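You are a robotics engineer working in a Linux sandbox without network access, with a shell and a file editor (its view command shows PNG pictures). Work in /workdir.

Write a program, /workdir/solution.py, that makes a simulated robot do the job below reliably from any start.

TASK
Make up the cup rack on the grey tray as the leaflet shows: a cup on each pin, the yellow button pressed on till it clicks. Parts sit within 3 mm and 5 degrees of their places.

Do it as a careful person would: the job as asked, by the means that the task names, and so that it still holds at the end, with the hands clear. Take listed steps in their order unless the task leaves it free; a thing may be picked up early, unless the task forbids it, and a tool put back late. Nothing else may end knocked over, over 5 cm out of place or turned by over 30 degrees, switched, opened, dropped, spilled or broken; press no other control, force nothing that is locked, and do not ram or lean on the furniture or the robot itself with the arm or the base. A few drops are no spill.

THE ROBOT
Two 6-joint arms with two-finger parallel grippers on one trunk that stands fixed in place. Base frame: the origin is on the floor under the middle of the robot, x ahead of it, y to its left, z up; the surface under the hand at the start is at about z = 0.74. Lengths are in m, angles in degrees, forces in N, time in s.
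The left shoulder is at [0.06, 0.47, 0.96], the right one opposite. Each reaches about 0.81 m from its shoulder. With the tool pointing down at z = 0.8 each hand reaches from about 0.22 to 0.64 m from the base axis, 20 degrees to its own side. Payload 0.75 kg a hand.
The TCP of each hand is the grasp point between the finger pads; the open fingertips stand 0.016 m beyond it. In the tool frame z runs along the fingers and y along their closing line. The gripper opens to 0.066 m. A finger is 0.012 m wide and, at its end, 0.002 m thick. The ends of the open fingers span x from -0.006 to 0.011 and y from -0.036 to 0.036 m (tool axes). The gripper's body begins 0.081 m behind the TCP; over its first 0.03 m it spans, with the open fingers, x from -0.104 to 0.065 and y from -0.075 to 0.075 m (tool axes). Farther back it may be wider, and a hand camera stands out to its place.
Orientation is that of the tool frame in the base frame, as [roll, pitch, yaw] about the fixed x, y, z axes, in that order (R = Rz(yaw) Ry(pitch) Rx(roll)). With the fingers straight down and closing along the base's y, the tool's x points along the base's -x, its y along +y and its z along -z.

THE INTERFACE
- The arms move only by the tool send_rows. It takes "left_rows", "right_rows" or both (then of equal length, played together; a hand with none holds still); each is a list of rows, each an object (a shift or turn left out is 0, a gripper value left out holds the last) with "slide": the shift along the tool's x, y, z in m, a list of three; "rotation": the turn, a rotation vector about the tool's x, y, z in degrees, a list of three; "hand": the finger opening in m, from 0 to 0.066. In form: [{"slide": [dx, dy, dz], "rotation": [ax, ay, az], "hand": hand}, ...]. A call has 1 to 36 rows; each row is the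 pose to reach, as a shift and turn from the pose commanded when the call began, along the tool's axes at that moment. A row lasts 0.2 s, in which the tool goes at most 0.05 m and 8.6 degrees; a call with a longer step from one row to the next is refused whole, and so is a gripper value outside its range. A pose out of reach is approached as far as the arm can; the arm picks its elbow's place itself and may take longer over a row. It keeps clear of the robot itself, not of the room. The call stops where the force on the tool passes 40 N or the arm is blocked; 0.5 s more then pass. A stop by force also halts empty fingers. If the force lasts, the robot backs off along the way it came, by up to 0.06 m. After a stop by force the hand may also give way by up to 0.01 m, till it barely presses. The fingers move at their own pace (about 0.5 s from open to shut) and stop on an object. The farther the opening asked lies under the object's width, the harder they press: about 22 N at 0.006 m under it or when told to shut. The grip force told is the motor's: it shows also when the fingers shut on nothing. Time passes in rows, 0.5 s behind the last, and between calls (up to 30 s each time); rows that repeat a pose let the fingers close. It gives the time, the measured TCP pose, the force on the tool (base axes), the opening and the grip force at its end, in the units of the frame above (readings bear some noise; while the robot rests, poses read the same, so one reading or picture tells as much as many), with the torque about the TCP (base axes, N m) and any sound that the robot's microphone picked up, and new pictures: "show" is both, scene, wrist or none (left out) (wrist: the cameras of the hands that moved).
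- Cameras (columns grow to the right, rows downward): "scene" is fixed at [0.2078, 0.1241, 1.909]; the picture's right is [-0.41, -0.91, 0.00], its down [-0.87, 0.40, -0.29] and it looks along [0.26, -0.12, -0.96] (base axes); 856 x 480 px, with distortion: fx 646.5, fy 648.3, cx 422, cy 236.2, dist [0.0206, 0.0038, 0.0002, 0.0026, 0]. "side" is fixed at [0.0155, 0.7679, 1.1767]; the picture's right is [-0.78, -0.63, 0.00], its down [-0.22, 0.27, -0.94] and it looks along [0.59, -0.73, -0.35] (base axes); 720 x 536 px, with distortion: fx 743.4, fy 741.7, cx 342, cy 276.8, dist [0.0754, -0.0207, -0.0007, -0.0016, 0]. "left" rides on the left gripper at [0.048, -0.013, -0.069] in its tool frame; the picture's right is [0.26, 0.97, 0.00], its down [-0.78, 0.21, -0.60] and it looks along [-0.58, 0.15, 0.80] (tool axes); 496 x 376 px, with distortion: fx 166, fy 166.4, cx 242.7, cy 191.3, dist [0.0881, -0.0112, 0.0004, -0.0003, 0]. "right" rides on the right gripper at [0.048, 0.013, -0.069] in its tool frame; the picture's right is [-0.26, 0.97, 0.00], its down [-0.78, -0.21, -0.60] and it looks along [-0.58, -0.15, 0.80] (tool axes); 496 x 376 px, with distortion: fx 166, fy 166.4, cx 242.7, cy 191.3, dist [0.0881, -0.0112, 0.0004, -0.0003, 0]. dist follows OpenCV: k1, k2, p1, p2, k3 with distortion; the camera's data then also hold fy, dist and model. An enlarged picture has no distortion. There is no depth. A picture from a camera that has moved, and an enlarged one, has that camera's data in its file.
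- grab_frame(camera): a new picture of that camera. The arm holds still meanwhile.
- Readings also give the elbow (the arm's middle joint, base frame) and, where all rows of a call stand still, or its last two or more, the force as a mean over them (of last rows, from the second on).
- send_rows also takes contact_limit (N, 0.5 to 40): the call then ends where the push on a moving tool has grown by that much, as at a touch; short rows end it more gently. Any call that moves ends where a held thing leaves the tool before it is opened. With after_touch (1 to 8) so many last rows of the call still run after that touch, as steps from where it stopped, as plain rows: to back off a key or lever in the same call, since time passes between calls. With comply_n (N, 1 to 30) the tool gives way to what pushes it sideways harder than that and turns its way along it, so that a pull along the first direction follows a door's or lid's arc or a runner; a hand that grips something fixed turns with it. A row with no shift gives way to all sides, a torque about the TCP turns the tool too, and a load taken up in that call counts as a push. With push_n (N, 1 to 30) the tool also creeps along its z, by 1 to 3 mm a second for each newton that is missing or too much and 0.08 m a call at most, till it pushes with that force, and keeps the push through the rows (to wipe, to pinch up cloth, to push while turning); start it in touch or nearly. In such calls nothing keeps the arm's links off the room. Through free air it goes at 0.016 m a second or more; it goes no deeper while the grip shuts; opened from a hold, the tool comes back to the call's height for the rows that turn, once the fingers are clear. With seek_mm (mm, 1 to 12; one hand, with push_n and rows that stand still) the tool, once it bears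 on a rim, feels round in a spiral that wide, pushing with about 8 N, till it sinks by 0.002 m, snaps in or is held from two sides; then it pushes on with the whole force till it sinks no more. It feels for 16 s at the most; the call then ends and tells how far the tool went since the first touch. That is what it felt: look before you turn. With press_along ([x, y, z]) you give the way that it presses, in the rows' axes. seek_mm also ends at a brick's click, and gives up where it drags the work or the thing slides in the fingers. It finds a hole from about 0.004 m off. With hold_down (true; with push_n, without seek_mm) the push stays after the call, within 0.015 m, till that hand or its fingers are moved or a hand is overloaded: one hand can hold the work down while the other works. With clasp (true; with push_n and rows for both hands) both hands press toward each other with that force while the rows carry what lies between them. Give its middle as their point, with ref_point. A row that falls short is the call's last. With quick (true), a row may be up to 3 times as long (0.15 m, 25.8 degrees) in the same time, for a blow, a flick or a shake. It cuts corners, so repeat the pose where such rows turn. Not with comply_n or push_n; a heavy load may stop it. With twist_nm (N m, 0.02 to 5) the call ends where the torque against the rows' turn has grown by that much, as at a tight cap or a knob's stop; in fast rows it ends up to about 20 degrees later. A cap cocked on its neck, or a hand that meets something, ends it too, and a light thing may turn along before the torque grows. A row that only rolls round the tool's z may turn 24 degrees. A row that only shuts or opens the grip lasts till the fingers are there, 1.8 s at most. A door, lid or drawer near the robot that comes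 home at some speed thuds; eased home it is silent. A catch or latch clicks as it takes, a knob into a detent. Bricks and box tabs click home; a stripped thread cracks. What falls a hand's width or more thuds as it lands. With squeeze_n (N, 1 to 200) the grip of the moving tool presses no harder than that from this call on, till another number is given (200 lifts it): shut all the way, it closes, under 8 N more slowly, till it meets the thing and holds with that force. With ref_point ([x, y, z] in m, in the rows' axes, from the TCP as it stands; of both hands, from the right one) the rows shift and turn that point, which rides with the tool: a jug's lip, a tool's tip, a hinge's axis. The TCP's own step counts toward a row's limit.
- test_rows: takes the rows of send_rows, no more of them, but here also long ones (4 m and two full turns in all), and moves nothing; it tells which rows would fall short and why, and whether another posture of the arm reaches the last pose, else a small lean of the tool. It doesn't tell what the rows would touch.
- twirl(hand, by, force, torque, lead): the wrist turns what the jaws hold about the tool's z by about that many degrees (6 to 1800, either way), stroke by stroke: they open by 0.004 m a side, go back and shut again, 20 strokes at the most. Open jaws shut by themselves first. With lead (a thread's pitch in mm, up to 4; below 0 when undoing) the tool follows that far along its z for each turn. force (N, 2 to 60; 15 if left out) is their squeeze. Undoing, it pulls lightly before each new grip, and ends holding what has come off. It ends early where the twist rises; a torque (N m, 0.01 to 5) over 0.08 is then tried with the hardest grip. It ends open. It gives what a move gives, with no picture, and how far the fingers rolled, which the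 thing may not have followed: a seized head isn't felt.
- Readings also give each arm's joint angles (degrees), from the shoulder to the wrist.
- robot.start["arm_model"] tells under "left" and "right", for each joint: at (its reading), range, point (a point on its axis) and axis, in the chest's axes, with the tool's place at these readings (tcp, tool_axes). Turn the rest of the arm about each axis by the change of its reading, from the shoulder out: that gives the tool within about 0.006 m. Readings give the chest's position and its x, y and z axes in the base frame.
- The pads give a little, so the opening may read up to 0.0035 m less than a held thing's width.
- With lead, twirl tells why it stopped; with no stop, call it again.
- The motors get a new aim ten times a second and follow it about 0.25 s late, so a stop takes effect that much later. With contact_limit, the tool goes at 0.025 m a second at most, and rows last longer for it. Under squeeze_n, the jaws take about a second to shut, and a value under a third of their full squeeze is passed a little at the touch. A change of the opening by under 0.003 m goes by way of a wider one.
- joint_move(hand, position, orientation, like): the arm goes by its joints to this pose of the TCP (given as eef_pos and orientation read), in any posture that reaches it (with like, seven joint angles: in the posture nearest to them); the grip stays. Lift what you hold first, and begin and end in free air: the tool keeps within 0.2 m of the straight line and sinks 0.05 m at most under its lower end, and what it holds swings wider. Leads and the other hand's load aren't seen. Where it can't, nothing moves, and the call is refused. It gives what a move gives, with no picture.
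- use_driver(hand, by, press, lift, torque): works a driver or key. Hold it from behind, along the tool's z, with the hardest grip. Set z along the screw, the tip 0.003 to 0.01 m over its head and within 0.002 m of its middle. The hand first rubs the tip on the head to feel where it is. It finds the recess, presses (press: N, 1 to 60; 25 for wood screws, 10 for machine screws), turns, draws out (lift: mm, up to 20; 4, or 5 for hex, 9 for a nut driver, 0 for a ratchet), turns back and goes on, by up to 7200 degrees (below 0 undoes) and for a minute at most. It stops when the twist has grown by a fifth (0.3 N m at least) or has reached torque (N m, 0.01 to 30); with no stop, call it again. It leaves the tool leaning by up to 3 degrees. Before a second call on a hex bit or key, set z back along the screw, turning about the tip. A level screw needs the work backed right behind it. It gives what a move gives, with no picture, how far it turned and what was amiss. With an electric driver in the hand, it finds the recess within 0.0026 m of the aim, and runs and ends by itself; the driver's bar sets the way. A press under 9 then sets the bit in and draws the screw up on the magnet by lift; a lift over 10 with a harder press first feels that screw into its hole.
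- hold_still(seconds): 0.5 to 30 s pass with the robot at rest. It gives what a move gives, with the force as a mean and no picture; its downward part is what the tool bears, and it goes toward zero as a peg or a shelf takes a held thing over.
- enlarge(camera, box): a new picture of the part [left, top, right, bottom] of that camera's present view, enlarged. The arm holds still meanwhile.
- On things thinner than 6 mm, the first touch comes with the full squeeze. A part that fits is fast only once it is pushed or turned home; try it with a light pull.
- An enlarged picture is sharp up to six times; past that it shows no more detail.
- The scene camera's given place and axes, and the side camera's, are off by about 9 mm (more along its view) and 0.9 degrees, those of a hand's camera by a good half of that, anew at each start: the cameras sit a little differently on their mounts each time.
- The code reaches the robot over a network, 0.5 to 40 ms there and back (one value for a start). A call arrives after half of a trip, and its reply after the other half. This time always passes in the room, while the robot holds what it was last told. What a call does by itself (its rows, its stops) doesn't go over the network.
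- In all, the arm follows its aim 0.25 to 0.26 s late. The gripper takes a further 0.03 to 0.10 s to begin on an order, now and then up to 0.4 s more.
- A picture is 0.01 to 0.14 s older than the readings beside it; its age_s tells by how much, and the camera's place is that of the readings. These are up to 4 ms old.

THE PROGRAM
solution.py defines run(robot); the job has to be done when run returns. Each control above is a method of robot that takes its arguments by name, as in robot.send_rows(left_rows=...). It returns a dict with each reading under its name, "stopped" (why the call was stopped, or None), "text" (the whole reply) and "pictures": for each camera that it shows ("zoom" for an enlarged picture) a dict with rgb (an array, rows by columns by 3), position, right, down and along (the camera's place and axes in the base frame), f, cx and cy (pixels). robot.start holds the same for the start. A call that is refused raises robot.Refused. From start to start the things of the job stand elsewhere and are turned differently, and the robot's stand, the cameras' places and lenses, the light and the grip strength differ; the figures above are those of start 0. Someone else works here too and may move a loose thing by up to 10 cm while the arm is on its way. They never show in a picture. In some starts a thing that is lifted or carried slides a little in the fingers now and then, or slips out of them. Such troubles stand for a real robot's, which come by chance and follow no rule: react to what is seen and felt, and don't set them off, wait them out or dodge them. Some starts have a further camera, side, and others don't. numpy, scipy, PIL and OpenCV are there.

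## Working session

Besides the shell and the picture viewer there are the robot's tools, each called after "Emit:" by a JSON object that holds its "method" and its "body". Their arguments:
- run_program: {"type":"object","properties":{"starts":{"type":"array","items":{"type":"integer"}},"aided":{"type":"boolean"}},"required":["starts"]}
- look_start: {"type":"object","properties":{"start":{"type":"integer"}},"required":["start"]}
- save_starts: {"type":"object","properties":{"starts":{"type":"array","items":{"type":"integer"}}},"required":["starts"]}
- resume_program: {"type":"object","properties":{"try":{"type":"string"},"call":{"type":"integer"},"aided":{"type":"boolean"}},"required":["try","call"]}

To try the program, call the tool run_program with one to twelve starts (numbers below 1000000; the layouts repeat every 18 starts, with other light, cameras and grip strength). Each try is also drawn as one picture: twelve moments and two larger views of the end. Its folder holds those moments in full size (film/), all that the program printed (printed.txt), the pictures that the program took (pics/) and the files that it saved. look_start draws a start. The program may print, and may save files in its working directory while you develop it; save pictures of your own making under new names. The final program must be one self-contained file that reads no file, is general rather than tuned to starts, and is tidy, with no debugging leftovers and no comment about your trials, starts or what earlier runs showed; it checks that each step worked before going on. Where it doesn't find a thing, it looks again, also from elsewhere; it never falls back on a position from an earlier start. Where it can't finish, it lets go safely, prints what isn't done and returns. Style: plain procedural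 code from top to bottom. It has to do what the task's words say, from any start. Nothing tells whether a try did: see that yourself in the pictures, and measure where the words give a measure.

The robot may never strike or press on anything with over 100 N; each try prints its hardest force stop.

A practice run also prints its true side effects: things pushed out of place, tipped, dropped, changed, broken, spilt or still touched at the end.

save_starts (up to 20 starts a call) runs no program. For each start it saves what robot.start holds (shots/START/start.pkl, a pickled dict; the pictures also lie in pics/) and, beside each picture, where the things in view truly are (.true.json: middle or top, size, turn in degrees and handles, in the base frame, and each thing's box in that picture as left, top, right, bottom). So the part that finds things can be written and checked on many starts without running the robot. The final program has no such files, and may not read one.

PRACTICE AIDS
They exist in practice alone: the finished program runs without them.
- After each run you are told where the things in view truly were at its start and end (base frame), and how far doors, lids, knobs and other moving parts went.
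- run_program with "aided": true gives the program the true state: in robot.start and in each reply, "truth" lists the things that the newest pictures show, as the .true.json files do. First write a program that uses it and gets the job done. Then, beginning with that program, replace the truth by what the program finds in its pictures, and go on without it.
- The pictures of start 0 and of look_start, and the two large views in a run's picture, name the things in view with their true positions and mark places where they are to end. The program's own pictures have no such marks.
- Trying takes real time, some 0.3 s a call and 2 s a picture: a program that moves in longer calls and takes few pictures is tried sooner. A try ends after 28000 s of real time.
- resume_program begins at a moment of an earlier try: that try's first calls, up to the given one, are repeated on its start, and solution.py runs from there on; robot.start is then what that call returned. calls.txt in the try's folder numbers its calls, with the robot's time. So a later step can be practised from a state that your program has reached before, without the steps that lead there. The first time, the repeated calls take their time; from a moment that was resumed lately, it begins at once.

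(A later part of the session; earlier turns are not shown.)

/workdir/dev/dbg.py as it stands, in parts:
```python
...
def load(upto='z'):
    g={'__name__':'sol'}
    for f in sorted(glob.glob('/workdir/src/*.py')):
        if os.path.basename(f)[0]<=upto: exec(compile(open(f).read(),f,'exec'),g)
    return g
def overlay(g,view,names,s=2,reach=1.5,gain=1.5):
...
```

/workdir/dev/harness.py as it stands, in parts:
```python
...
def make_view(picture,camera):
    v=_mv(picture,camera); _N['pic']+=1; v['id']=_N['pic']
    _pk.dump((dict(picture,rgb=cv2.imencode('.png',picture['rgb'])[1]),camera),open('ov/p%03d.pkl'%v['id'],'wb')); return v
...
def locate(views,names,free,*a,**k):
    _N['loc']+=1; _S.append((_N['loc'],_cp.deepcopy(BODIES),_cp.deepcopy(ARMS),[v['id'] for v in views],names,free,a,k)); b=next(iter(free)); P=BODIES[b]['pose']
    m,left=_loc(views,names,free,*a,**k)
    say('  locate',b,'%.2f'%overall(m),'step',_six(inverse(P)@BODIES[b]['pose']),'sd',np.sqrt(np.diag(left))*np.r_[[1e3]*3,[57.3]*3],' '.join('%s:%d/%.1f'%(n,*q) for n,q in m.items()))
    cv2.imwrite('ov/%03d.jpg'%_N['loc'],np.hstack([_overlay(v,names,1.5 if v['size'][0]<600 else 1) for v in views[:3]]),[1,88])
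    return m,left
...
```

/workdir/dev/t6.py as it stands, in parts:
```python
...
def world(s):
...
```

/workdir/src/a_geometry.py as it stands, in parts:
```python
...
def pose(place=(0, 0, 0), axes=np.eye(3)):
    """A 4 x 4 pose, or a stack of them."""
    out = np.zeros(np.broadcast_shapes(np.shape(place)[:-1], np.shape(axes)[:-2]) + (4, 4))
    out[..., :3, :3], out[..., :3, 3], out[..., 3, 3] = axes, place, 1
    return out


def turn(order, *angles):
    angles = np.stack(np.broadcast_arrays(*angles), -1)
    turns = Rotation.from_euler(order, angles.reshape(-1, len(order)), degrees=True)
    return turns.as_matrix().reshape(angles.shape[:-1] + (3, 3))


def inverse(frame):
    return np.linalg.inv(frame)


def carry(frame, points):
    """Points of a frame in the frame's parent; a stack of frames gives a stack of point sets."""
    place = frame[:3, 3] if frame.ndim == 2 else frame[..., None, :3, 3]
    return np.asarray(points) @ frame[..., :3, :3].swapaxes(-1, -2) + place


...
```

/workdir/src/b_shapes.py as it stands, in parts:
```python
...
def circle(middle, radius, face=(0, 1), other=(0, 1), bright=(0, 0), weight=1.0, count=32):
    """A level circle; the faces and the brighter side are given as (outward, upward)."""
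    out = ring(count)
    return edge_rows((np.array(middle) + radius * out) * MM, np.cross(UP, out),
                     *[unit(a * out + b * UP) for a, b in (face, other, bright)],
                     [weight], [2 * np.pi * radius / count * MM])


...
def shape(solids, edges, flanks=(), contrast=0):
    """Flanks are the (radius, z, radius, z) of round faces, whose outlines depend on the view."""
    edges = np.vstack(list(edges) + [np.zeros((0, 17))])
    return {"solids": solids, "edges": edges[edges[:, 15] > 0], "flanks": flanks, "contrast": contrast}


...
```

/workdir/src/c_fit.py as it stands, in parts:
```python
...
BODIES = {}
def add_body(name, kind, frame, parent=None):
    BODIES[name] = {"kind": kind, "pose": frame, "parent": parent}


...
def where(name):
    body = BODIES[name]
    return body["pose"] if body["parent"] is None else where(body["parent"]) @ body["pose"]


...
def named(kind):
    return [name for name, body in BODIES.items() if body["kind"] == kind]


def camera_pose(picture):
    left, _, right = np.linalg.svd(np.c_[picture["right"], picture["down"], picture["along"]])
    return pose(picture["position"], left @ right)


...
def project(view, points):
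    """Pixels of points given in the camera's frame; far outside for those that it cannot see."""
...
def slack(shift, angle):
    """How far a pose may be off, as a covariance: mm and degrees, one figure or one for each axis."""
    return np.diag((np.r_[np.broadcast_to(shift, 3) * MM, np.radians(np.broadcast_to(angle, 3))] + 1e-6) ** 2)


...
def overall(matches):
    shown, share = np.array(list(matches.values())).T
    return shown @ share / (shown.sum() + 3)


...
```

```bash
cd /workdir && for s in 6 17; do echo == $s; sed -n '/ w4[01]\.[0-9] 2/,$p' runs/016_start$s/trace.txt | sed 's/send_rows//; s/ way \[.*//' | cut -c1-190 | head -42; done; grep -h "PLAN\|slid\|lifted\|put" runs/016_start*/trace.txt | sed "s/np.float64//g" | cut -c1-200
```

```text
== 6
[10 c21 64s]      r {'n': 2} t40 [ 653.8 -147.5  770.8] F [-2.5, -2.2, 4.4] w41.6 27.7   
[10 c22 76s]      r {'n': 31} t46 [ 644.7 -150.3  776.9] F [14.7, 6.6, -9.9] w40.7 24.5   
[10 c22 76s]       err [ 2.4 -0.3  0.1] dq [-0.1  1.8 -1.5 -1.5 -6.4  5.1] q [ 26.  55.  67.  27.  19. -85.]
[10 c23 81s]      r {'n': 13} t49 [ 639.8 -151.   778. ] F [-1.9, -1.3, -0.7] w40.3 23.8 stopped in row 11 (right hand): the force on the tool passed its limit at 4  
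[10 c23 81s]       err [ -3.   -2.  -31.1] dq [  1.4  32.   -4.2   0.3 -16.3   7.2] q [ 26.  54.  67.  24.  21. -81.]
[10 c24 87s]      r {'n': 15} t53 [ 633.6 -150.9  792.2] F [13.9, 5.9, -14.6] w40.0 22.7   
[10 c25 90s]      r {'n': 4} t54 [ 628.7 -152.4  787.3] F [5.5, 2.7, -6.6] w40.0 23.5   
[10 c25 90s]       err [-14.9  -4.2 -22.3] dq [ 1.   9.3 10.9 -3.6 18.9 -2.8] q [ 26.  52.  68.  24.  24. -82.]
[10 c26 95s]      r {'n': 8} t56 [ 639.7 -149.6  799.2] F [5.8, 3.6, -14.7] w40.0 22.4   
[10 c26 95s]       err [-2.9 -0.5 -9.9] dq [ 0.9  8.   1.4  0.8 -2.   5.3] q [ 26.  52.  68.  25.  22. -81.]
[10 c26 95s] lifted [ 0.  0.  0. -0.  0. -0.]
[11 c27 96s]   locate bar 0.86 step [-0.7  0.9 -3.5 -0.8  1.3  0.5] sd [0.2 0.2 0.2 0.2 0.9 0.1] bar:165/0.9
[11 c28 102s]      r {'n': 36} t59 [ 625.1 -150.1  788.9] F [-1.7, -0.8, -0.3] w40.0 23.0 stopped in row 9 (right hand): the force on the tool passed its limit at 40  
[11 c28 102s]       err [ 96.2 -48.  -44.2] dq [ -27.2   37.4   51.4  -99.7 -291.7  -50.9] q [ 27.  52.  69.  22.  25. -79.]
[11 c29 112s]      r {'n': 24} t64 [537.  -99.5 832.1] F [0.3, 0.5, -2.6] w39.8 28.0   
[11 c29 112s]       err [-5.1  0.5 -4.1] dq [ 0.1  4.9 -0.9  6.3  9.7 -0.1] q [ 29.  48.  63.  32.  55. -74.]
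[12 c30 115s]   locate bar 0.83 step [ 0.2  0.3 -0.4 -0.6  0.1 -0.2] sd [0.2 0.4 0.2 0.1 1.1 0.1] bar:164/0.8
[13 c30 115s]   locate right 0.86 step [ 0.   0.4  1.6  1.2 -0.   1.6] sd [0.7 0.9 0.6 0.4 0.2 0.2] cup1:14/0.6 cup2:5/0.2 cup3:20/0.6 cup4:14/0.9 cup5:10/0.8 tray:121/1.0
[13 c31 117s]      r {'n': 3} t66 [ 539.1 -101.9  830.8] F [-13.5, -6.6, -3.4] w39.8 28.1   
[13 c31 117s]       err [-3.3 -0.7 -1.4] dq [-0.8  0.2  2.5  4.1  5.7 -0.4] q [ 29.  49.  63.  33.  56. -77.]
[14 c32 119s]   locate bar 0.81 step [ 0.  -0.3  0.   0.  -0.1 -0. ] sd [0.2 0.3 0.2 0.1 1.2 0.1] bar:165/0.8
[15 c32 119s]   locate right 0.88 step [ 0.   0.1 -0.1  0.  -0.   0.1] sd [0.6 0.7 0.5 0.3 0.2 0.2] cup1:14/0.9 cup2:7/0.2 cup3:16/0.7 cup4:15/0.8 cup5:7/1.0 tray:123/1.0
[15 c33 120s]      r {'n': 2} t67 [ 544.4 -103.1  821.6] F [-12.1, -6.0, -2.7] w39.8 27.9   
[15 c33 120s]       err [ 2.6 -2.6 -0.2] dq [-0.5 -1.4  1.4 -8.4 -4.7  2.9] q [ 29.  50.  63.  32.  54. -77.]
[15 c34 122s]      r {'n': 2} t68 [541.6 -99.7 821.8] F [-9.2, -6.0, -3.5] w39.8 27.6   
[15 c34 122s]       err [-0.8  1.3  0.1] dq [-0.3  0.7 -0.1  6.   1.  -4.7] q [ 29.  50.  63.  34.  54. -78.]
[15 c35 125s]      r {'n': 7} t70 [ 543.2 -100.   822.8] F [0.5, -0.7, -11.2] w39.8 28.3   
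[15 c35 125s]       err [1.1 0.9 1. ] dq [ 0.2  0.5 -2.7  0.2 -0.1 -0.1] q [ 29.  50.  62.  33.  54. -78.]
[15 c36 129s]      r {'n': 6} t71 [ 541.1 -101.3  805. ] F [1.6, -0.2, -2.7] w39.8 28.3   
[15 c36 129s]       err [-1.5 -0.6 -1.7] dq [ 0.3 -1.1  5.7  1.3 -3.4 -1.8] q [ 29.  51.  63.  34.  53. -79.]
[15 c37 131s]      r {'n': 4} t73 [ 542.5 -100.5  795.4] F [-9.8, -6.2, 1.2] w39.8 28.3   
[15 c37 131s]       err [-0.2  0.3  2.8] dq [ 0.6 -3.3  0.6 -1.8  1.5  3.6] q [ 29.  53.  63.  34.  52. -79.]
[15 c37 131s] put True [-0.4  0.2 -4.   1.4 -1.3 -0.4]
[15 c38 133s]      r {'n': 3} t74 [ 542.9 -100.2  795.3] F [0.7, -0.9, 3.8] w39.8 28.0   
[15 c38 133s]       err [ 0.4  0.4 -0.1] dq [-0.1  0.8 -0.9  1.2 -0.4 -3.3] q [ 29.  53.  63.  35.  52. -80.]
[15 c39 134s]      r {'n': 2} t75 [ 542.9 -101.7  794.1] F [0.8, -1.3, 1.0] w52.9 0.1   
[15 c40 138s]      r {'n': 7} t77 [ 538.3 -125.2  828.8] F [12.6, 6.4, -3.9] w52.9 0.2   
[15 c40 138s]       err [-3.1 -1.5 -5.7] dq [ 0.9  4.6  0.2 -5.5  5.4  0.3] q [ 27.  47.  67.  33.  55. -80.]
[16 c41 140s]   locate right 0.90 step [-0.2 -0.4 -0.3  0.1  0.1  0.2] sd [0.7 0.7 0.5 0.3 0.1 0.2] bar:187/0.9 cup1:11/1.0 cup2:7/0.2 cup3:27/0.7 cup4:23/0.8 tray:188/0.9
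[16 c41 140s] CHECK bar [ 0.6  0.9 -0.4  0.2  0.  -0. ]
== 17
[9 c21 66s]      l {'n': 2} t38 [665.9 206.6 762.5] F [-7.2, 2.6, 4.2] w40.9 26.7   
[9 c22 80s]      l {'n': 36} t46 [653.6 204.1 765.9] F [17.0, -4.8, -9.5] w40.9 26.9   
[9 c23 86s]      l {'n': 8} t48 [648.6 203.4 766.9] F [15.6, -5.2, -10.5] w40.9 26.6   
[9 c23 86s]       err [-1.2  1.5 -2.6] dq [-0.8 -1.2  8.4 -0.7 -9.8  0.7] q [-21.  54.  70. -34.  23.  96.]
[9 c24 93s]      l {'n': 15} t51 [651.3 201.  805. ] F [7.1, -3.1, -12.5] w40.9 26.7   
[9 c24 93s]       err [ 1.8 -1.5  4.6] dq [-1.3 -3.7  1.8 -3.4 -7.   2.6] q [-21.  50.  70. -30.  26.  92.]
[9 c24 93s] lifted [0. 0. 0. 0. 0. 0.]
[10 c25 96s]   locate bar 0.63 step [-0.8 -1.4 -1.9  2.   0.9 -2.1] sd [0.4 0.5 0.3 0.2 1.3 0.2] bar:184/0.6
[10 c26 103s]      l {'n': 17} t56 [550.9 162.6 830.8] F [5.9, -2.4, -10.7] w40.6 26.7   
[10 c26 103s]       err [-0.4 -2.   4.5] dq [-0.5 -5.3  3.4 -6.2 -1.8  0.9] q [-24.  45.  69. -31.  55.  74.]
[11 c27 105s]   locate bar 0.66 step [ 0.   1.1 -1.   4.6  1.4  0.9] sd [0.3 0.3 0.3 0.2 1.2 0.2] bar:185/0.7
[12 c27 105s]   locate left 0.34 step [0.5 1.4 1.1 0.1 0.2 0.3] sd [2.1 1.1 1.7 0.4 0.3 0.2] pin2:61/0.5 pin3:63/0.4 cup3:18/0.0 pin4:57/0.7 pin5:54/0.4 tray:117/0.1 block:15/0.1
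[13 c27 106s]   locate left 0.55 step [  7.9   9.6 -10.7  -6.7  -0.4  -4. ] sd [1.1 1.3 2.5 0.7 0.5 0.4] pin2:20/0.3 pin3:52/0.5 cup3:3/0.0 pin4:0/0.0 pin5:53/0.4 tray:116/0.7 block:2/0.5
[13 c28 112s]      l {'n': 8} t59 [539.5 151.8 815.8] F [-14.3, 4.7, -2.0] w40.6 25.9   
[13 c28 112s]       err [-1.8 -0.  -0.7] dq [ 0.2 -0.4  2.7 -3.   1.5  1. ] q [-23.  49.  66. -38.  61.  84.]
[14 c29 114s]   locate bar 0.76 step [-0.5  0.5  0.3  1.1  2.5  0.3] sd [0.2 0.2 0.2 0.2 0.8 0.2] bar:190/0.8
[15 c29 114s]   locate left 0.58 step [-1.2  0.7 -0.5  0.1  0.5 -0.1] sd [0.7 0.8 1.5 0.4 0.3 0.2] pin2:57/0.5 pin3:63/0.5 cup3:18/0.0 pin4:55/0.6 pin5:50/0.5 tray:111/0.9 block:14/0.2
[15 c30 118s]      l {'n': 8} t62 [539.4 150.9 807.4] F [15.2, -6.8, -9.4] w40.6 26.0   
[15 c30 118s]       err [-0.2  0.5  0.2] dq [ 0.8 -0.7  1.5 -2.   0.2  0.4] q [-23.  48.  70. -41.  56.  90.]
[15 c31 121s]      l {'n': 6} t63 [537.  150.  796.4] F [-13.2, 7.3, 6.8] w40.3 25.2   
[15 c31 121s]       err [-2.6 -0.1  3.7] dq [ 0.2 -5.3  3.  -0.5  6.9  2.2] q [-23.  50.  71. -42.  55.  92.]
[15 c32 124s]      l {'n': 5} t65 [537.7 148.  794.6] F [-24.6, 15.8, 16.0] w39.9 24.5   
[15 c32 124s]       err [-1.8 -2.  15.8] dq [  0.5 -16.8   2.9  -2.   14.8   3.4] q [-23.  50.  71. -43.  55.  93.]
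[15 c32 124s] put True [ 2.1 -1.  -3.1 -4.4 -7.7  1.4]
[15 c33 128s]      l {'n': 3} t66 [537.3 147.9 794.8] F [-5.7, 3.3, 6.3] w39.9 23.9   
[15 c33 128s]       err [-0.4 -0.1  0.2] dq [-0.2 -0.5  0.5  0.   0.4  0.7] q [-23.  50.  71. -43.  55.  93.]
[15 c34 129s]      l {'n': 2} t67 [539.7 149.1 793.5] F [-1.1, 0.3, 2.2] w52.8 0.0   
[15 c35 132s]      l {'n': 7} t69 [535.  178.2 827.6] F [11.9, -5.7, -4.5] w52.8 0.0   
[15 c35 132s]       err [-1.1  2.4 -3.4] dq [ 0.2  0.1  4.2  6.1 -2.6  3.4] q [-20.  44.  75. -41.  57.  94.]
[16 c36 134s]   locate left 0.44 step [-0.3 -1.2 -0.4  0.   0.2 -0.1] sd [0.8 0.9 1.3 0.4 0.2 0.2] bar:171/0.3 pin1:60/0.3 pin2:62/0.6 pin3:56/0.5 cup3:10/0.0 pin4:54/0.6 pin5:50/0.6 tray:14
[17 c36 134s]   locate left 0.70 step [-12.1   4.1  14.2   3.2  -0.8  -3.1] sd [0.5 0.7 0.5 0.3 0.1 0.2] bar:167/0.4 pin1:49/0.8 pin2:66/0.7 pin3:63/0.7 cup3:19/0.8 pin4:57/0.8 pin5:52/0.7 t
[17 c36 134s] CHECK bar [ 0.9  0.   6.9 -0.4 -0.   0.1]
[3 c0 2s] PLAN {'cost': (21.211557691329674), 'hand': 'left', 'name': 'bar', 'height': 10, 'turn': 0} lean 30 tip 30 mis [-0.3 -8.   4. ]
[3 c0 7s] PLAN {'cost': (10.140194241355317), 'hand': 'left', 'name': 'bar', 'height': 10} lean 28 
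[6 c14 45s] slid True [ -9.2 -10.5  -0.    0.   -0.   -1.9]
[6 c14 46s] PLAN {'cost': (9.638527392167415), 'hand': 'left', 'name': 'bar', 'height': 10, 'turn': 0} lean 35 tip 6 mis [-0. -0. -0.]
[8 c23 75s] lifted [ 0. -0. -0.  0. -0.  0.]
[13 c32 101s] put True [ 0.3  0.2  0.5  0.3  0.2 -0.4]
[3 c0 2s] PLAN {'cost': inf}  
[3 c0 5s] PLAN {'cost': (12.037157825048448), 'hand': 'left', 'name': 'bar', 'height': 10} lean 28 
[7 c13 47s] slid True [ 5.9 -9.3  0.   0.  -0.   3.2]
[7 c13 47s] PLAN {'cost': (15.36078954102773), 'hand': 'left', 'name': 'bar', 'height': 10, 'turn': 0} lean 30 tip 30 mis [-0.3 -8.   4. ]
[9 c24 93s] lifted [0. 0. 0. 0. 0. 0.]
[15 c32 124s] put True [ 2.1 -1.  -3.1 -4.4 -7.7  1.4]
[4 c0 2s] PLAN {'cost': inf}  
[4 c0 4s] PLAN {'cost': (25.355655884773387), 'hand': 'right', 'name': 'bar', 'height': 10} lean 22 
[7 c14 44s] slid False [ 5.8 -4.2  0.  -0.   0.  -1.8]
[7 c14 44s] PLAN {'cost': (25.65357392590222), 'hand': 'right', 'name': 'bar', 'height': 10, 'turn': 0} lean 31 tip 30 mis [  0.4 -12.   -4. ]
[10 c26 95s] lifted [ 0.  0.  0. -0.  0. -0.]
[15 c37 131s] put True [-0.4  0.2 -4.   1.4 -1.3 -0.4]
[4 c0 4s] PLAN {'cost': (10.03470683545353), 'hand': 'left', 'name': 'bar', 'height': 10, 'turn': 0} lean 35 tip 24 mis [-0. -4. -0.]
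[4 c0 8s] PLAN {'cost': (7.381172663769902), 'hand': 'left', 'name': 'bar', 'height': 10} lean 15 
[7 c15 61s] slid True [ -2.1 -14.4  -0.   -0.   -0.   -1.9]
[7 c15 61s] PLAN {'cost': (6.050460911357893), 'hand': 'left', 'name': 'bar', 'height': 10, 'turn': 0} lean 35 tip 6 mis [-0. -0. -0.]
[9 c24 91s] lifted [ 0. -0. -0.  0. -0.  0.]
[14 c33 133s] put True [-0.2  0.2 -0.2 -0.1 -0.1 -0.1]
```

```bash
cd /workdir && grep locate runs/016_start17/trace.txt | cut -c1-260; grep locate runs/016_start6/trace.txt | head -12| cut -c1-260; cd runs/016_start17/ov && python3 -c "
import cv2,numpy as np
I=[cv2.imread('%03d.jpg'%k)[:564,:744] for k in (2,8,13,17)]
cv2.imwrite('/workdir/dev/a.png',np.vstack([np.hstack(I[:2]),np.hstack(I[2:])]))"
```

```text
[1 c0 1s]   locate left camera 0.93 step [-2.1  3.5 -8.9 -0.2  0.  -0.6] sd [0.7 0.5 0.5 0.3 0.3 0.2] left+:57/1.0 left-:60/1.0
[2 c0 2s]   locate left 0.83 step [ 1.6 -7.9  0.9  2.3 -1.2 -0.8] sd [1.6 1.8 1.9 0.2 0.3 0.2] bar:97/0.9 cup3:39/0.9 cup4:52/0.9 cup5:14/0.9 button:24/0.9 tray:110/0.7
[3 c0 2s]   locate right camera 0.92 step [ 4.8 -4.5  3.1  0.1  0.2  0.5] sd [0.6 0.3 0.4 0.3 0.3 0.1] right+:75/1.0 right-:76/0.9
[4 c3 18s]   locate left 0.89 step [-0.3  2.8  0.5 -0.  -0.  -0. ] sd [0.8 1.1 0.6 0.4 0.3 0.4] bar:277/0.9 cup5:25/0.5 tray:7/1.0
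[5 c6 23s]   locate left 0.90 step [ 0.4  0.3  0.4  0.1 -0.1 -0. ] sd [0.8 1.1 0.5 0.3 0.3 0.3] bar:219/0.9 cup5:19/0.7
[6 c13 46s]   locate left 0.35 step [-0.8 -0.2 -0.3 -0.  -0.2 -0.1] sd [0.6 0.8 0.8 0.3 0.3 0.2] bar:278/0.2 cup1:15/0.4 cup5:34/0.9 tray:58/0.9
[7 c13 46s]   locate left 0.63 step [ 3.4  3.4 -2.9  2.8 -0.2  6. ] sd [0.8 1.4 0.7 0.3 0.4 0.5] bar:309/0.9 cup1:22/0.1 cup5:53/0.1 tray:76/0.1
[8 c15 56s]   locate left 0.54 step [ -0.4 -13.1   0.6   2.4  -0.5   1.3] sd [2.4 2.2 1.3 0.5 0.2 0.3] bar:208/0.8 pin3:68/0.4 pin5:47/0.4 tray:66/0.0 block:15/0.5
[9 c18 60s]   locate left 0.57 step [-1.4 -1.3  0.5 -0.  -0.1  0.1] sd [1.2 1.2 0.7 0.4 0.2 0.2] bar:196/0.8 pin3:67/0.4 pin5:21/0.1 tray:13/0.0 block:11/0.0
[10 c25 96s]   locate bar 0.63 step [-0.8 -1.4 -1.9  2.   0.9 -2.1] sd [0.4 0.5 0.3 0.2 1.3 0.2] bar:184/0.6
[11 c27 105s]   locate bar 0.66 step [ 0.   1.1 -1.   4.6  1.4  0.9] sd [0.3 0.3 0.3 0.2 1.2 0.2] bar:185/0.7
[12 c27 105s]   locate left 0.34 step [0.5 1.4 1.1 0.1 0.2 0.3] sd [2.1 1.1 1.7 0.4 0.3 0.2] pin2:61/0.5 pin3:63/0.4 cup3:18/0.0 pin4:57/0.7 pin5:54/0.4 tray:117/0.1 block:15/0.1
[13 c27 106s]   locate left 0.55 step [  7.9   9.6 -10.7  -6.7  -0.4  -4. ] sd [1.1 1.3 2.5 0.7 0.5 0.4] pin2:20/0.3 pin3:52/0.5 cup3:3/0.0 pin4:0/0.0 pin5:53/0.4 tray:116/0.7 block:2/0.5
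[14 c29 114s]   locate bar 0.76 step [-0.5  0.5  0.3  1.1  2.5  0.3] sd [0.2 0.2 0.2 0.2 0.8 0.2] bar:190/0.8
[15 c29 114s]   locate left 0.58 step [-1.2  0.7 -0.5  0.1  0.5 -0.1] sd [0.7 0.8 1.5 0.4 0.3 0.2] pin2:57/0.5 pin3:63/0.5 cup3:18/0.0 pin4:55/0.6 pin5:50/0.5 tray:111/0.9 block:14/0.2
[16 c36 134s]   locate left 0.44 step [-0.3 -1.2 -0.4  0.   0.2 -0.1] sd [0.8 0.9 1.3 0.4 0.2 0.2] bar:171/0.3 pin1:60/0.3 pin2:62/0.6 pin3:56/0.5 cup3:10/0.0 pin4:54/0.6 pin5:50/0.6 tray:142/0.5 block:37/0.3
[17 c36 134s]   locate left 0.70 step [-12.1   4.1  14.2   3.2  -0.8  -3.1] sd [0.5 0.7 0.5 0.3 0.1 0.2] bar:167/0.4 pin1:49/0.8 pin2:66/0.7 pin3:63/0.7 cup3:19/0.8 pin4:57/0.8 pin5:52/0.7 tray:148/0.9 block:30/0.7
[1 c0 1s]   locate left camera 0.93 step [-4.8  2.3  6.3 -0.5  0.1 -0.2] sd [0.5 0.3 0.4 0.3 0.3 0.1] left+:77/1.0 left-:77/0.9
[2 c0 1s]   locate left 0.84 step [-0.9 -4.4 -0.1 -0.5 -1.3 -2.5] sd [1.2 1.5 1.4 0.3 0.3 0.2] bar:50/0.9 cup1:68/0.9 cup3:12/0.8 cup4:33/0.8 cup5:61/0.9 tray:98/0.8
[3 c0 2s]   locate right camera 0.94 step [-5.8 -1.6  2.2 -0.3 -0.  -0.1] sd [0.6 0.3 0.4 0.3 0.3 0.1] right+:82/1.0 right-:67/1.0
[4 c0 2s]   locate right 0.80 step [-3.1 -1.9  2.   3.1 -0.3  1. ] sd [1.7 1.5 1.1 0.3 0.4 0.2] bar:33/0.9 pin1:69/0.8 pin2:74/0.8 pin3:69/0.7 pin4:56/0.8 pin5:67/0.7 button:25/0.8 tray:120/0.9
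[5 c4 20s]   locate right 0.81 step [-0.2  1.7 -1.  -0.2 -0.  -0.1] sd [0.6 0.6 0.4 0.2 0.3 0.2] bar:283/0.9 pin3:94/0.7 pin5:74/0.7 tray:45/0.8 block:63/0.8
[6 c7 26s]   locate right 0.85 step [-0.1 -0.1  0.1  0.   0.   0. ] sd [0.5 0.5 0.3 0.2 0.2 0.2] bar:213/0.9 pin3:49/0.8 pin5:7/0.7 tray:42/0.6 block:35/0.9
[7 c14 44s]   locate right 0.50 step [-0.   0.1  0.2 -0.  -0.1  0. ] sd [0.5 0.6 0.5 0.2 0.3 0.2] bar:280/0.2 pin2:11/0.7 pin3:61/0.8 pin5:71/0.7 tray:51/0.9 block:68/0.7
[8 c16 54s]   locate right 0.41 step [-2.1  2.7 -0.5 -0.5 -0.   0.1] sd [2.  0.9 1.2 0.6 0.3 0.3] bar:192/0.3 cup4:19/0.5 tray:25/0.9
[9 c16 55s]   locate right 0.61 step [-3.4  3.1  0.1 -1.4 -0.3 -1.8] sd [3.2 1.4 1.9 0.9 0.3 0.6] bar:186/0.7 cup4:21/0.1 tray:34/0.4
[10 c19 60s]   locate right 0.61 step [-0.2 -0.5  0.7  0.1 -0.1 -0.2] sd [1.2 0.8 0.7 0.7 0.2 0.4] bar:181/0.7 cup4:17/0.1 tray:13/0.3
[11 c27 96s]   locate bar 0.86 step [-0.7  0.9 -3.5 -0.8  1.3  0.5] sd [0.2 0.2 0.2 0.2 0.9 0.1] bar:165/0.9
[12 c30 115s]   locate bar 0.83 step [ 0.2  0.3 -0.4 -0.6  0.1 -0.2] sd [0.2 0.4 0.2 0.1 1.1 0.1] bar:164/0.8
```

View /workdir/dev/a.png

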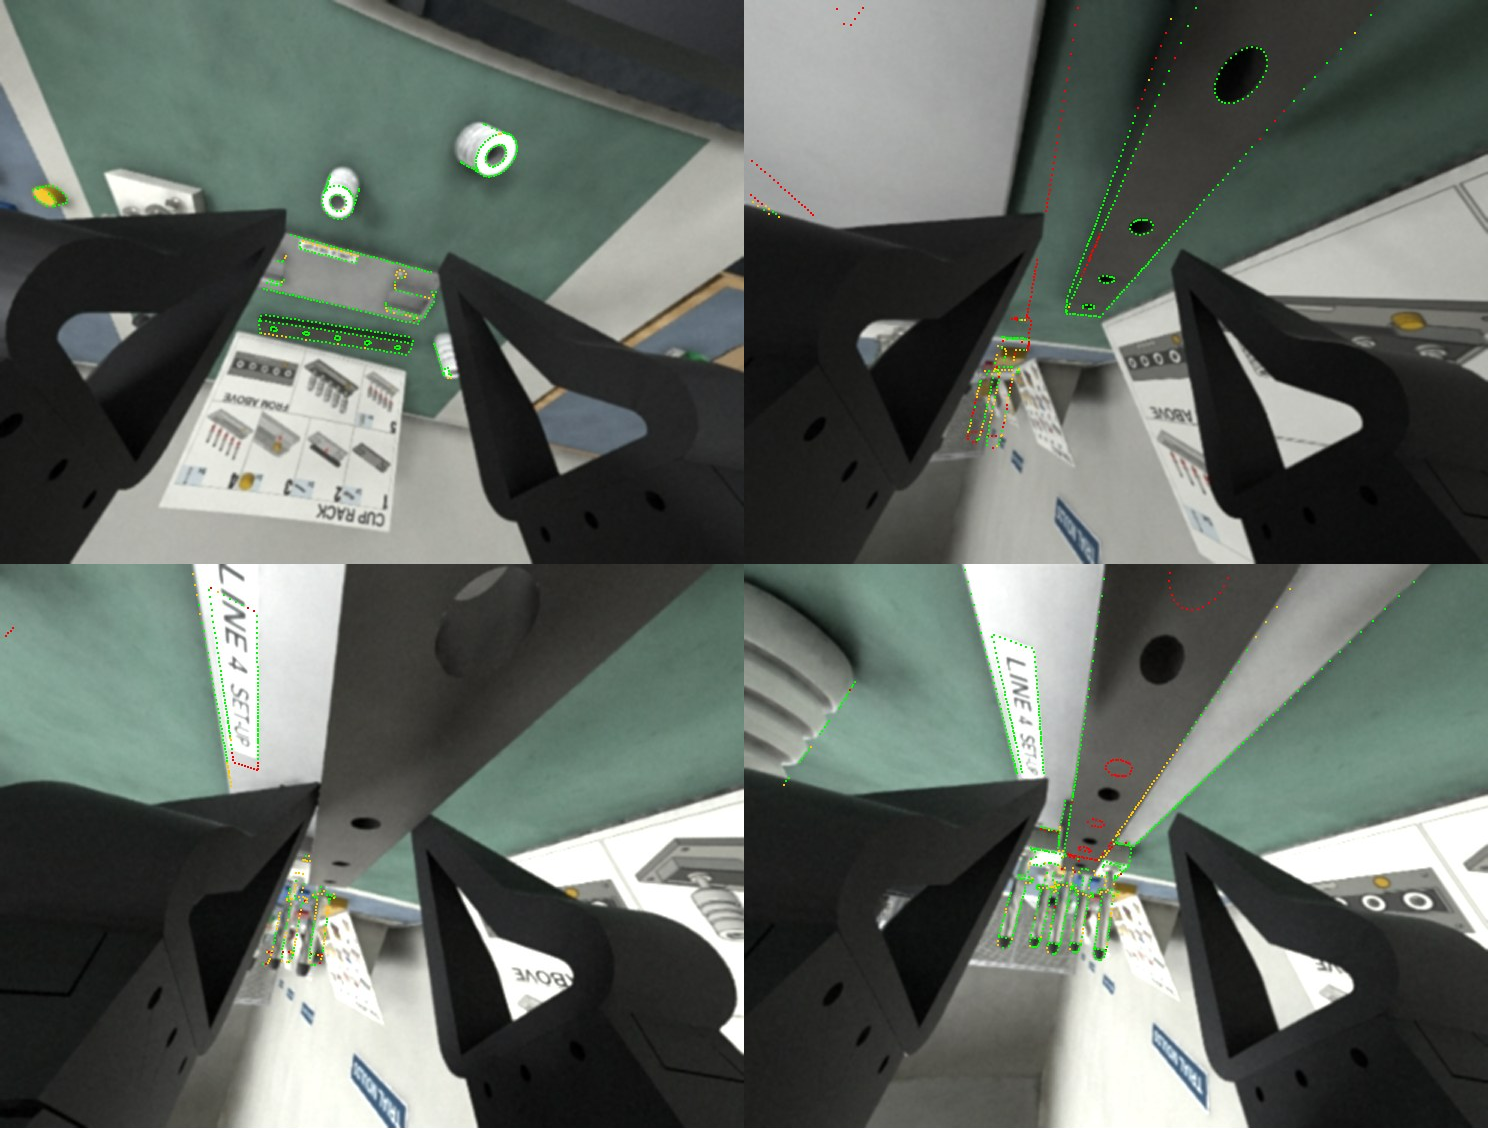

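```bash
cd /workdir && python3 -c "
import cv2,numpy as np,pickle
I=[]
for s in range(18):
    p=pickle.load(open(f'shots/{s}/start.pkl','rb'))['pictures']['scene']; im=cv2.resize(p['rgb'][:,:,::-1],(600,336),interpolation=cv2.INTER_AREA); cv2.putText(im,str(s),(5,25),0,.9,(0,0,255),2); I.append(im)
    print(s,np.round(p['position'],2),np.round(p['along'],2),round(p['f']),p['rgb'].shape[:2],end=' | ')
cv2.imwrite('dev/a.png',np.vstack([np.hstack(I[k:k+3]) for k in range(0,18,3)]))"
```

```text
0 [0.21 0.12 1.91] [ 0.26 -0.12 -0.96] 646 (480, 856) | 1 [ 0.1  -0.    1.78] [ 0.21 -0.15 -0.97] 396 (480, 856) | 2 [0.09 0.11 2.04] [ 0.23  0.07 -0.97] 641 (480, 856) | 3 [ 0.28 -0.03  1.79] [ 0.19 -0.07 -0.98] 544 (480, 856) | 4 [ 0.05 -0.29  1.94] [ 0.37  0.24 -0.9 ] 646 (480, 856) | 5 [0.22 0.3  1.74] [ 0.25 -0.3  -0.92] 412 (480, 856) | 6 [ 0.3  -0.08  1.76] [ 0.21 -0.02 -0.98] 541 (480, 856) | 7 [ 0.62 -0.1   1.92] [-0.17  0.05 -0.98] 568 (480, 856) | 8 [ 0.23 -0.16  1.79] [ 0.24  0.14 -0.96] 483 (480, 856) | 9 [ 0.19 -0.43  1.92] [ 0.26  0.38 -0.89] 646 (480, 856) | 10 [ 0.05 -0.04  1.74] [ 0.33 -0.04 -0.94] 476 (480, 856) | 11 [0.67 0.05 2.27] [-0.19 -0.08 -0.98] 646 (480, 856) | 12 [0.74 0.04 1.78] [-0.31 -0.03 -0.95] 608 (480, 856) | 13 [0.23 0.14 1.81] [ 0.22 -0.23 -0.95] 428 (480, 856) | 14 [0.57 0.27 1.78] [-0.15 -0.18 -0.97] 422 (480, 856) | 15 [0.23 0.02 1.83] [ 0.13 -0.11 -0.98] 411 (480, 856) | 16 [ 0.7  -0.19  1.93] [-0.26 -0.02 -0.97] 607 (480, 856) | 17 [ 0.12 -0.17  1.95] [ 0.35  0.25 -0.9 ] 646 (480, 856) | 
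```

View /workdir/dev/a.png

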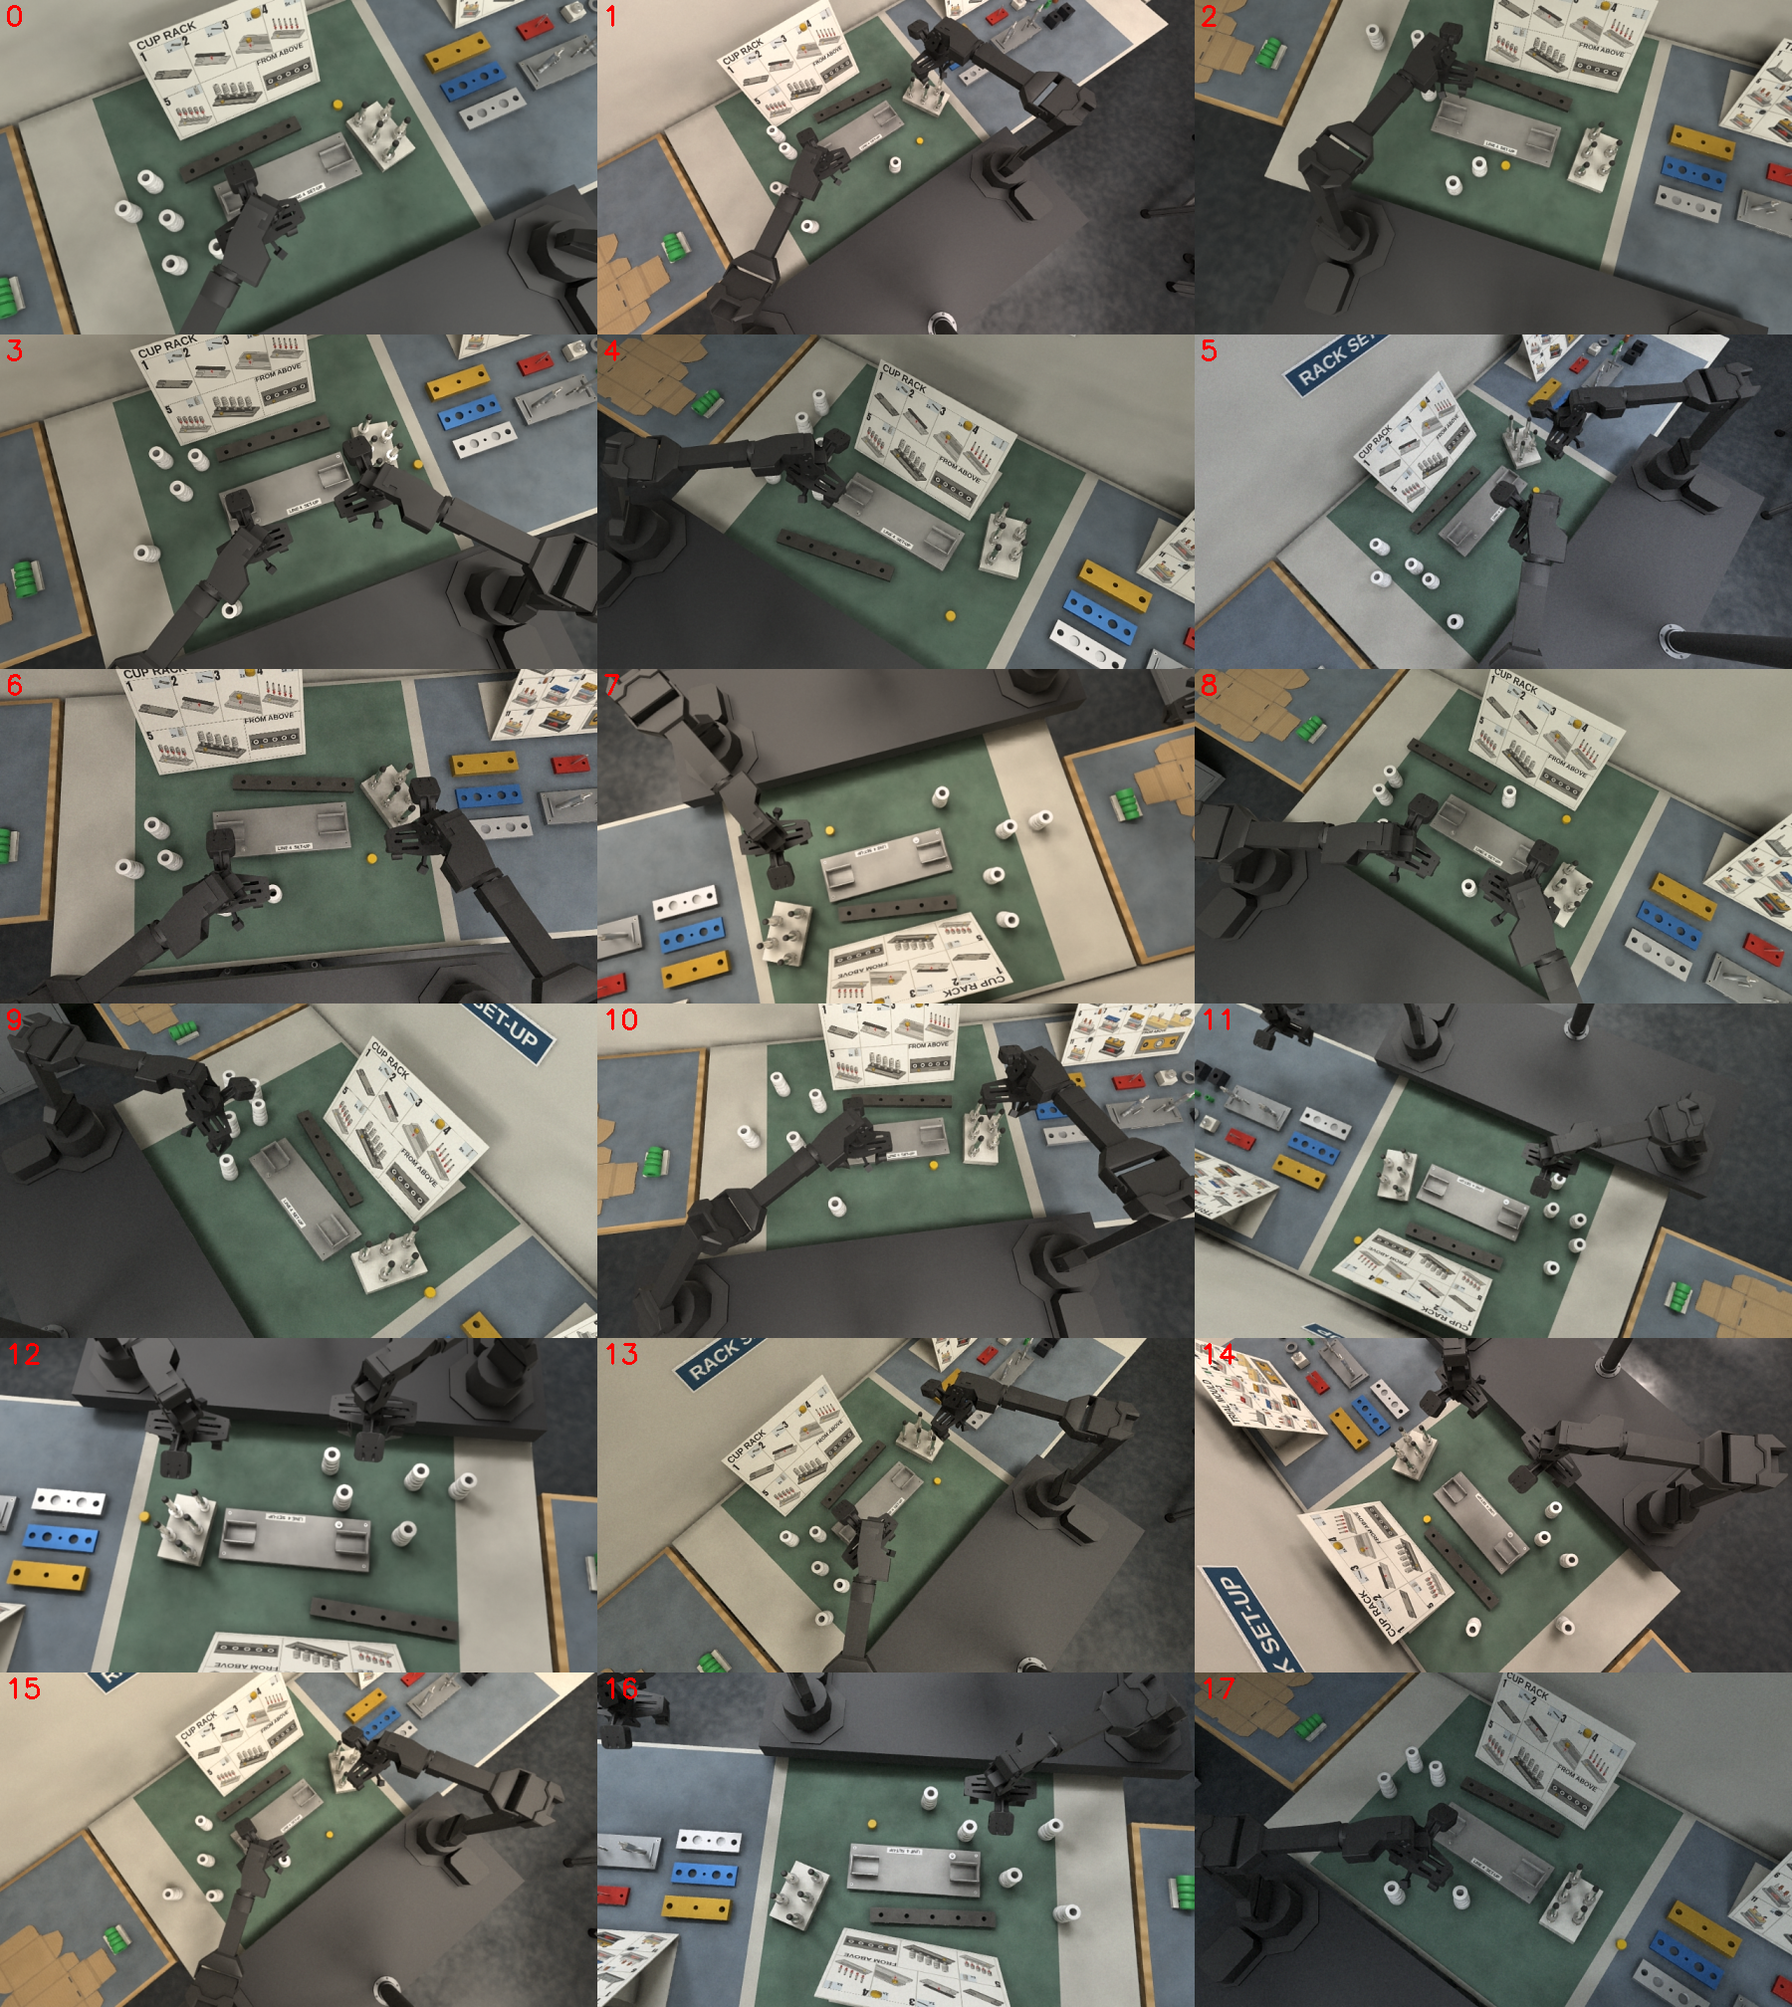

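```bash
cd /workdir && grep -h -o '{[^{]*"name": "leaflet"[^}]*}' shots/*/pics/*.true.json | head -3; python3 - <<'EOF'
import json,glob
for s in range(18):
    T={}
    for f in glob.glob(f'shots/{s}/pics/*.true.json'):
        for t in json.load(open(f))['things']: T[t['name']]=t
    print(s,[k for k in T if k not in('rack bar','mandrel pin','trimmed cup','lot button','grey set-up tray')], T.get('leaflet',''))
EOF
cd dev && cat > t14.py <<'EOF'
from t6 import *
I=[]
for s,c in ((8,(.816,.024,-1)),(4,(.706,-.012,-3)),(17,(.865,.175,-3)),(0,(.809,.021,1))):
    world(s); st=pickle.load(open(f'/workdir/shots/{s}/start.pkl','rb'))
    p=st['pictures']['scene']; add_body('scene',None,camera_pose(p)); v=make_view(p,'scene')
    m=locate([v],['tray','bar']+named('cup')+['button'],{'scene':slack((9,9,12),.9)},.8,4,10000)[0]; print(s,overall(m))
    BODIES['leaflet']['pose']=pose((c[0],c[1],.74),turn('z',c[2]))@pose((-.075,0,0))
    im=overlay(g,v,['leaflet','tray','bar'],1)
    P=project(v,carry(inverse(where('scene')),[(.18,y,.84) for y in np.linspace(-.62,.62,40)]))
    for q in P: cv2.circle(im,tuple(map(int,q)),1,(0,0,255),-1)
    P=project(v,carry(inverse(where('scene')),[(.18,y,.74) for y in np.linspace(-.62,.62,40)]))
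    for q in P: cv2.circle(im,tuple(map(int,q)),1,(255,0,255),-1)
    I.append(im)
cv2.imwrite('a.png',np.vstack([np.hstack(I[:2]),np.hstack(I[2:])]))
EOF
python3 t14.py
```

```text
0 ['mould base', 'core plate', 'stripper plate'] 
1 ['pin block', 'core plate', 'stripper plate'] 
2 ['mould base', 'riser block', 'ejector plate'] 
3 ['pin block'] 
4 ['core plate', 'mould base', 'stripper plate'] 
5 ['pin block'] 
6 ['pin block', 'core plate', 'stripper plate'] 
7 ['green sample cup', 'cup rest', 'brown mailer right inner wall', 'pin block'] 
8 ['pin block'] 
9 ['mould base', 'core plate', 'stripper plate'] 
10 ['pin block', 'core plate', 'stripper plate'] 
11 ['core plate', 'mould base', 'stripper plate'] 
12 ['pin block'] 
13 ['pin block', 'core plate', 'stripper plate'] 
14 ['pin block'] 
15 ['pin block', 'core plate'] 
16 ['core plate', 'stripper plate', 'mould base'] 
17 ['mould base', 'riser block', 'core plate'] 
8 0.8614187257185972
4 0.7831636292575979
17 0.8891257359424979
0 0.7943045436392553
```

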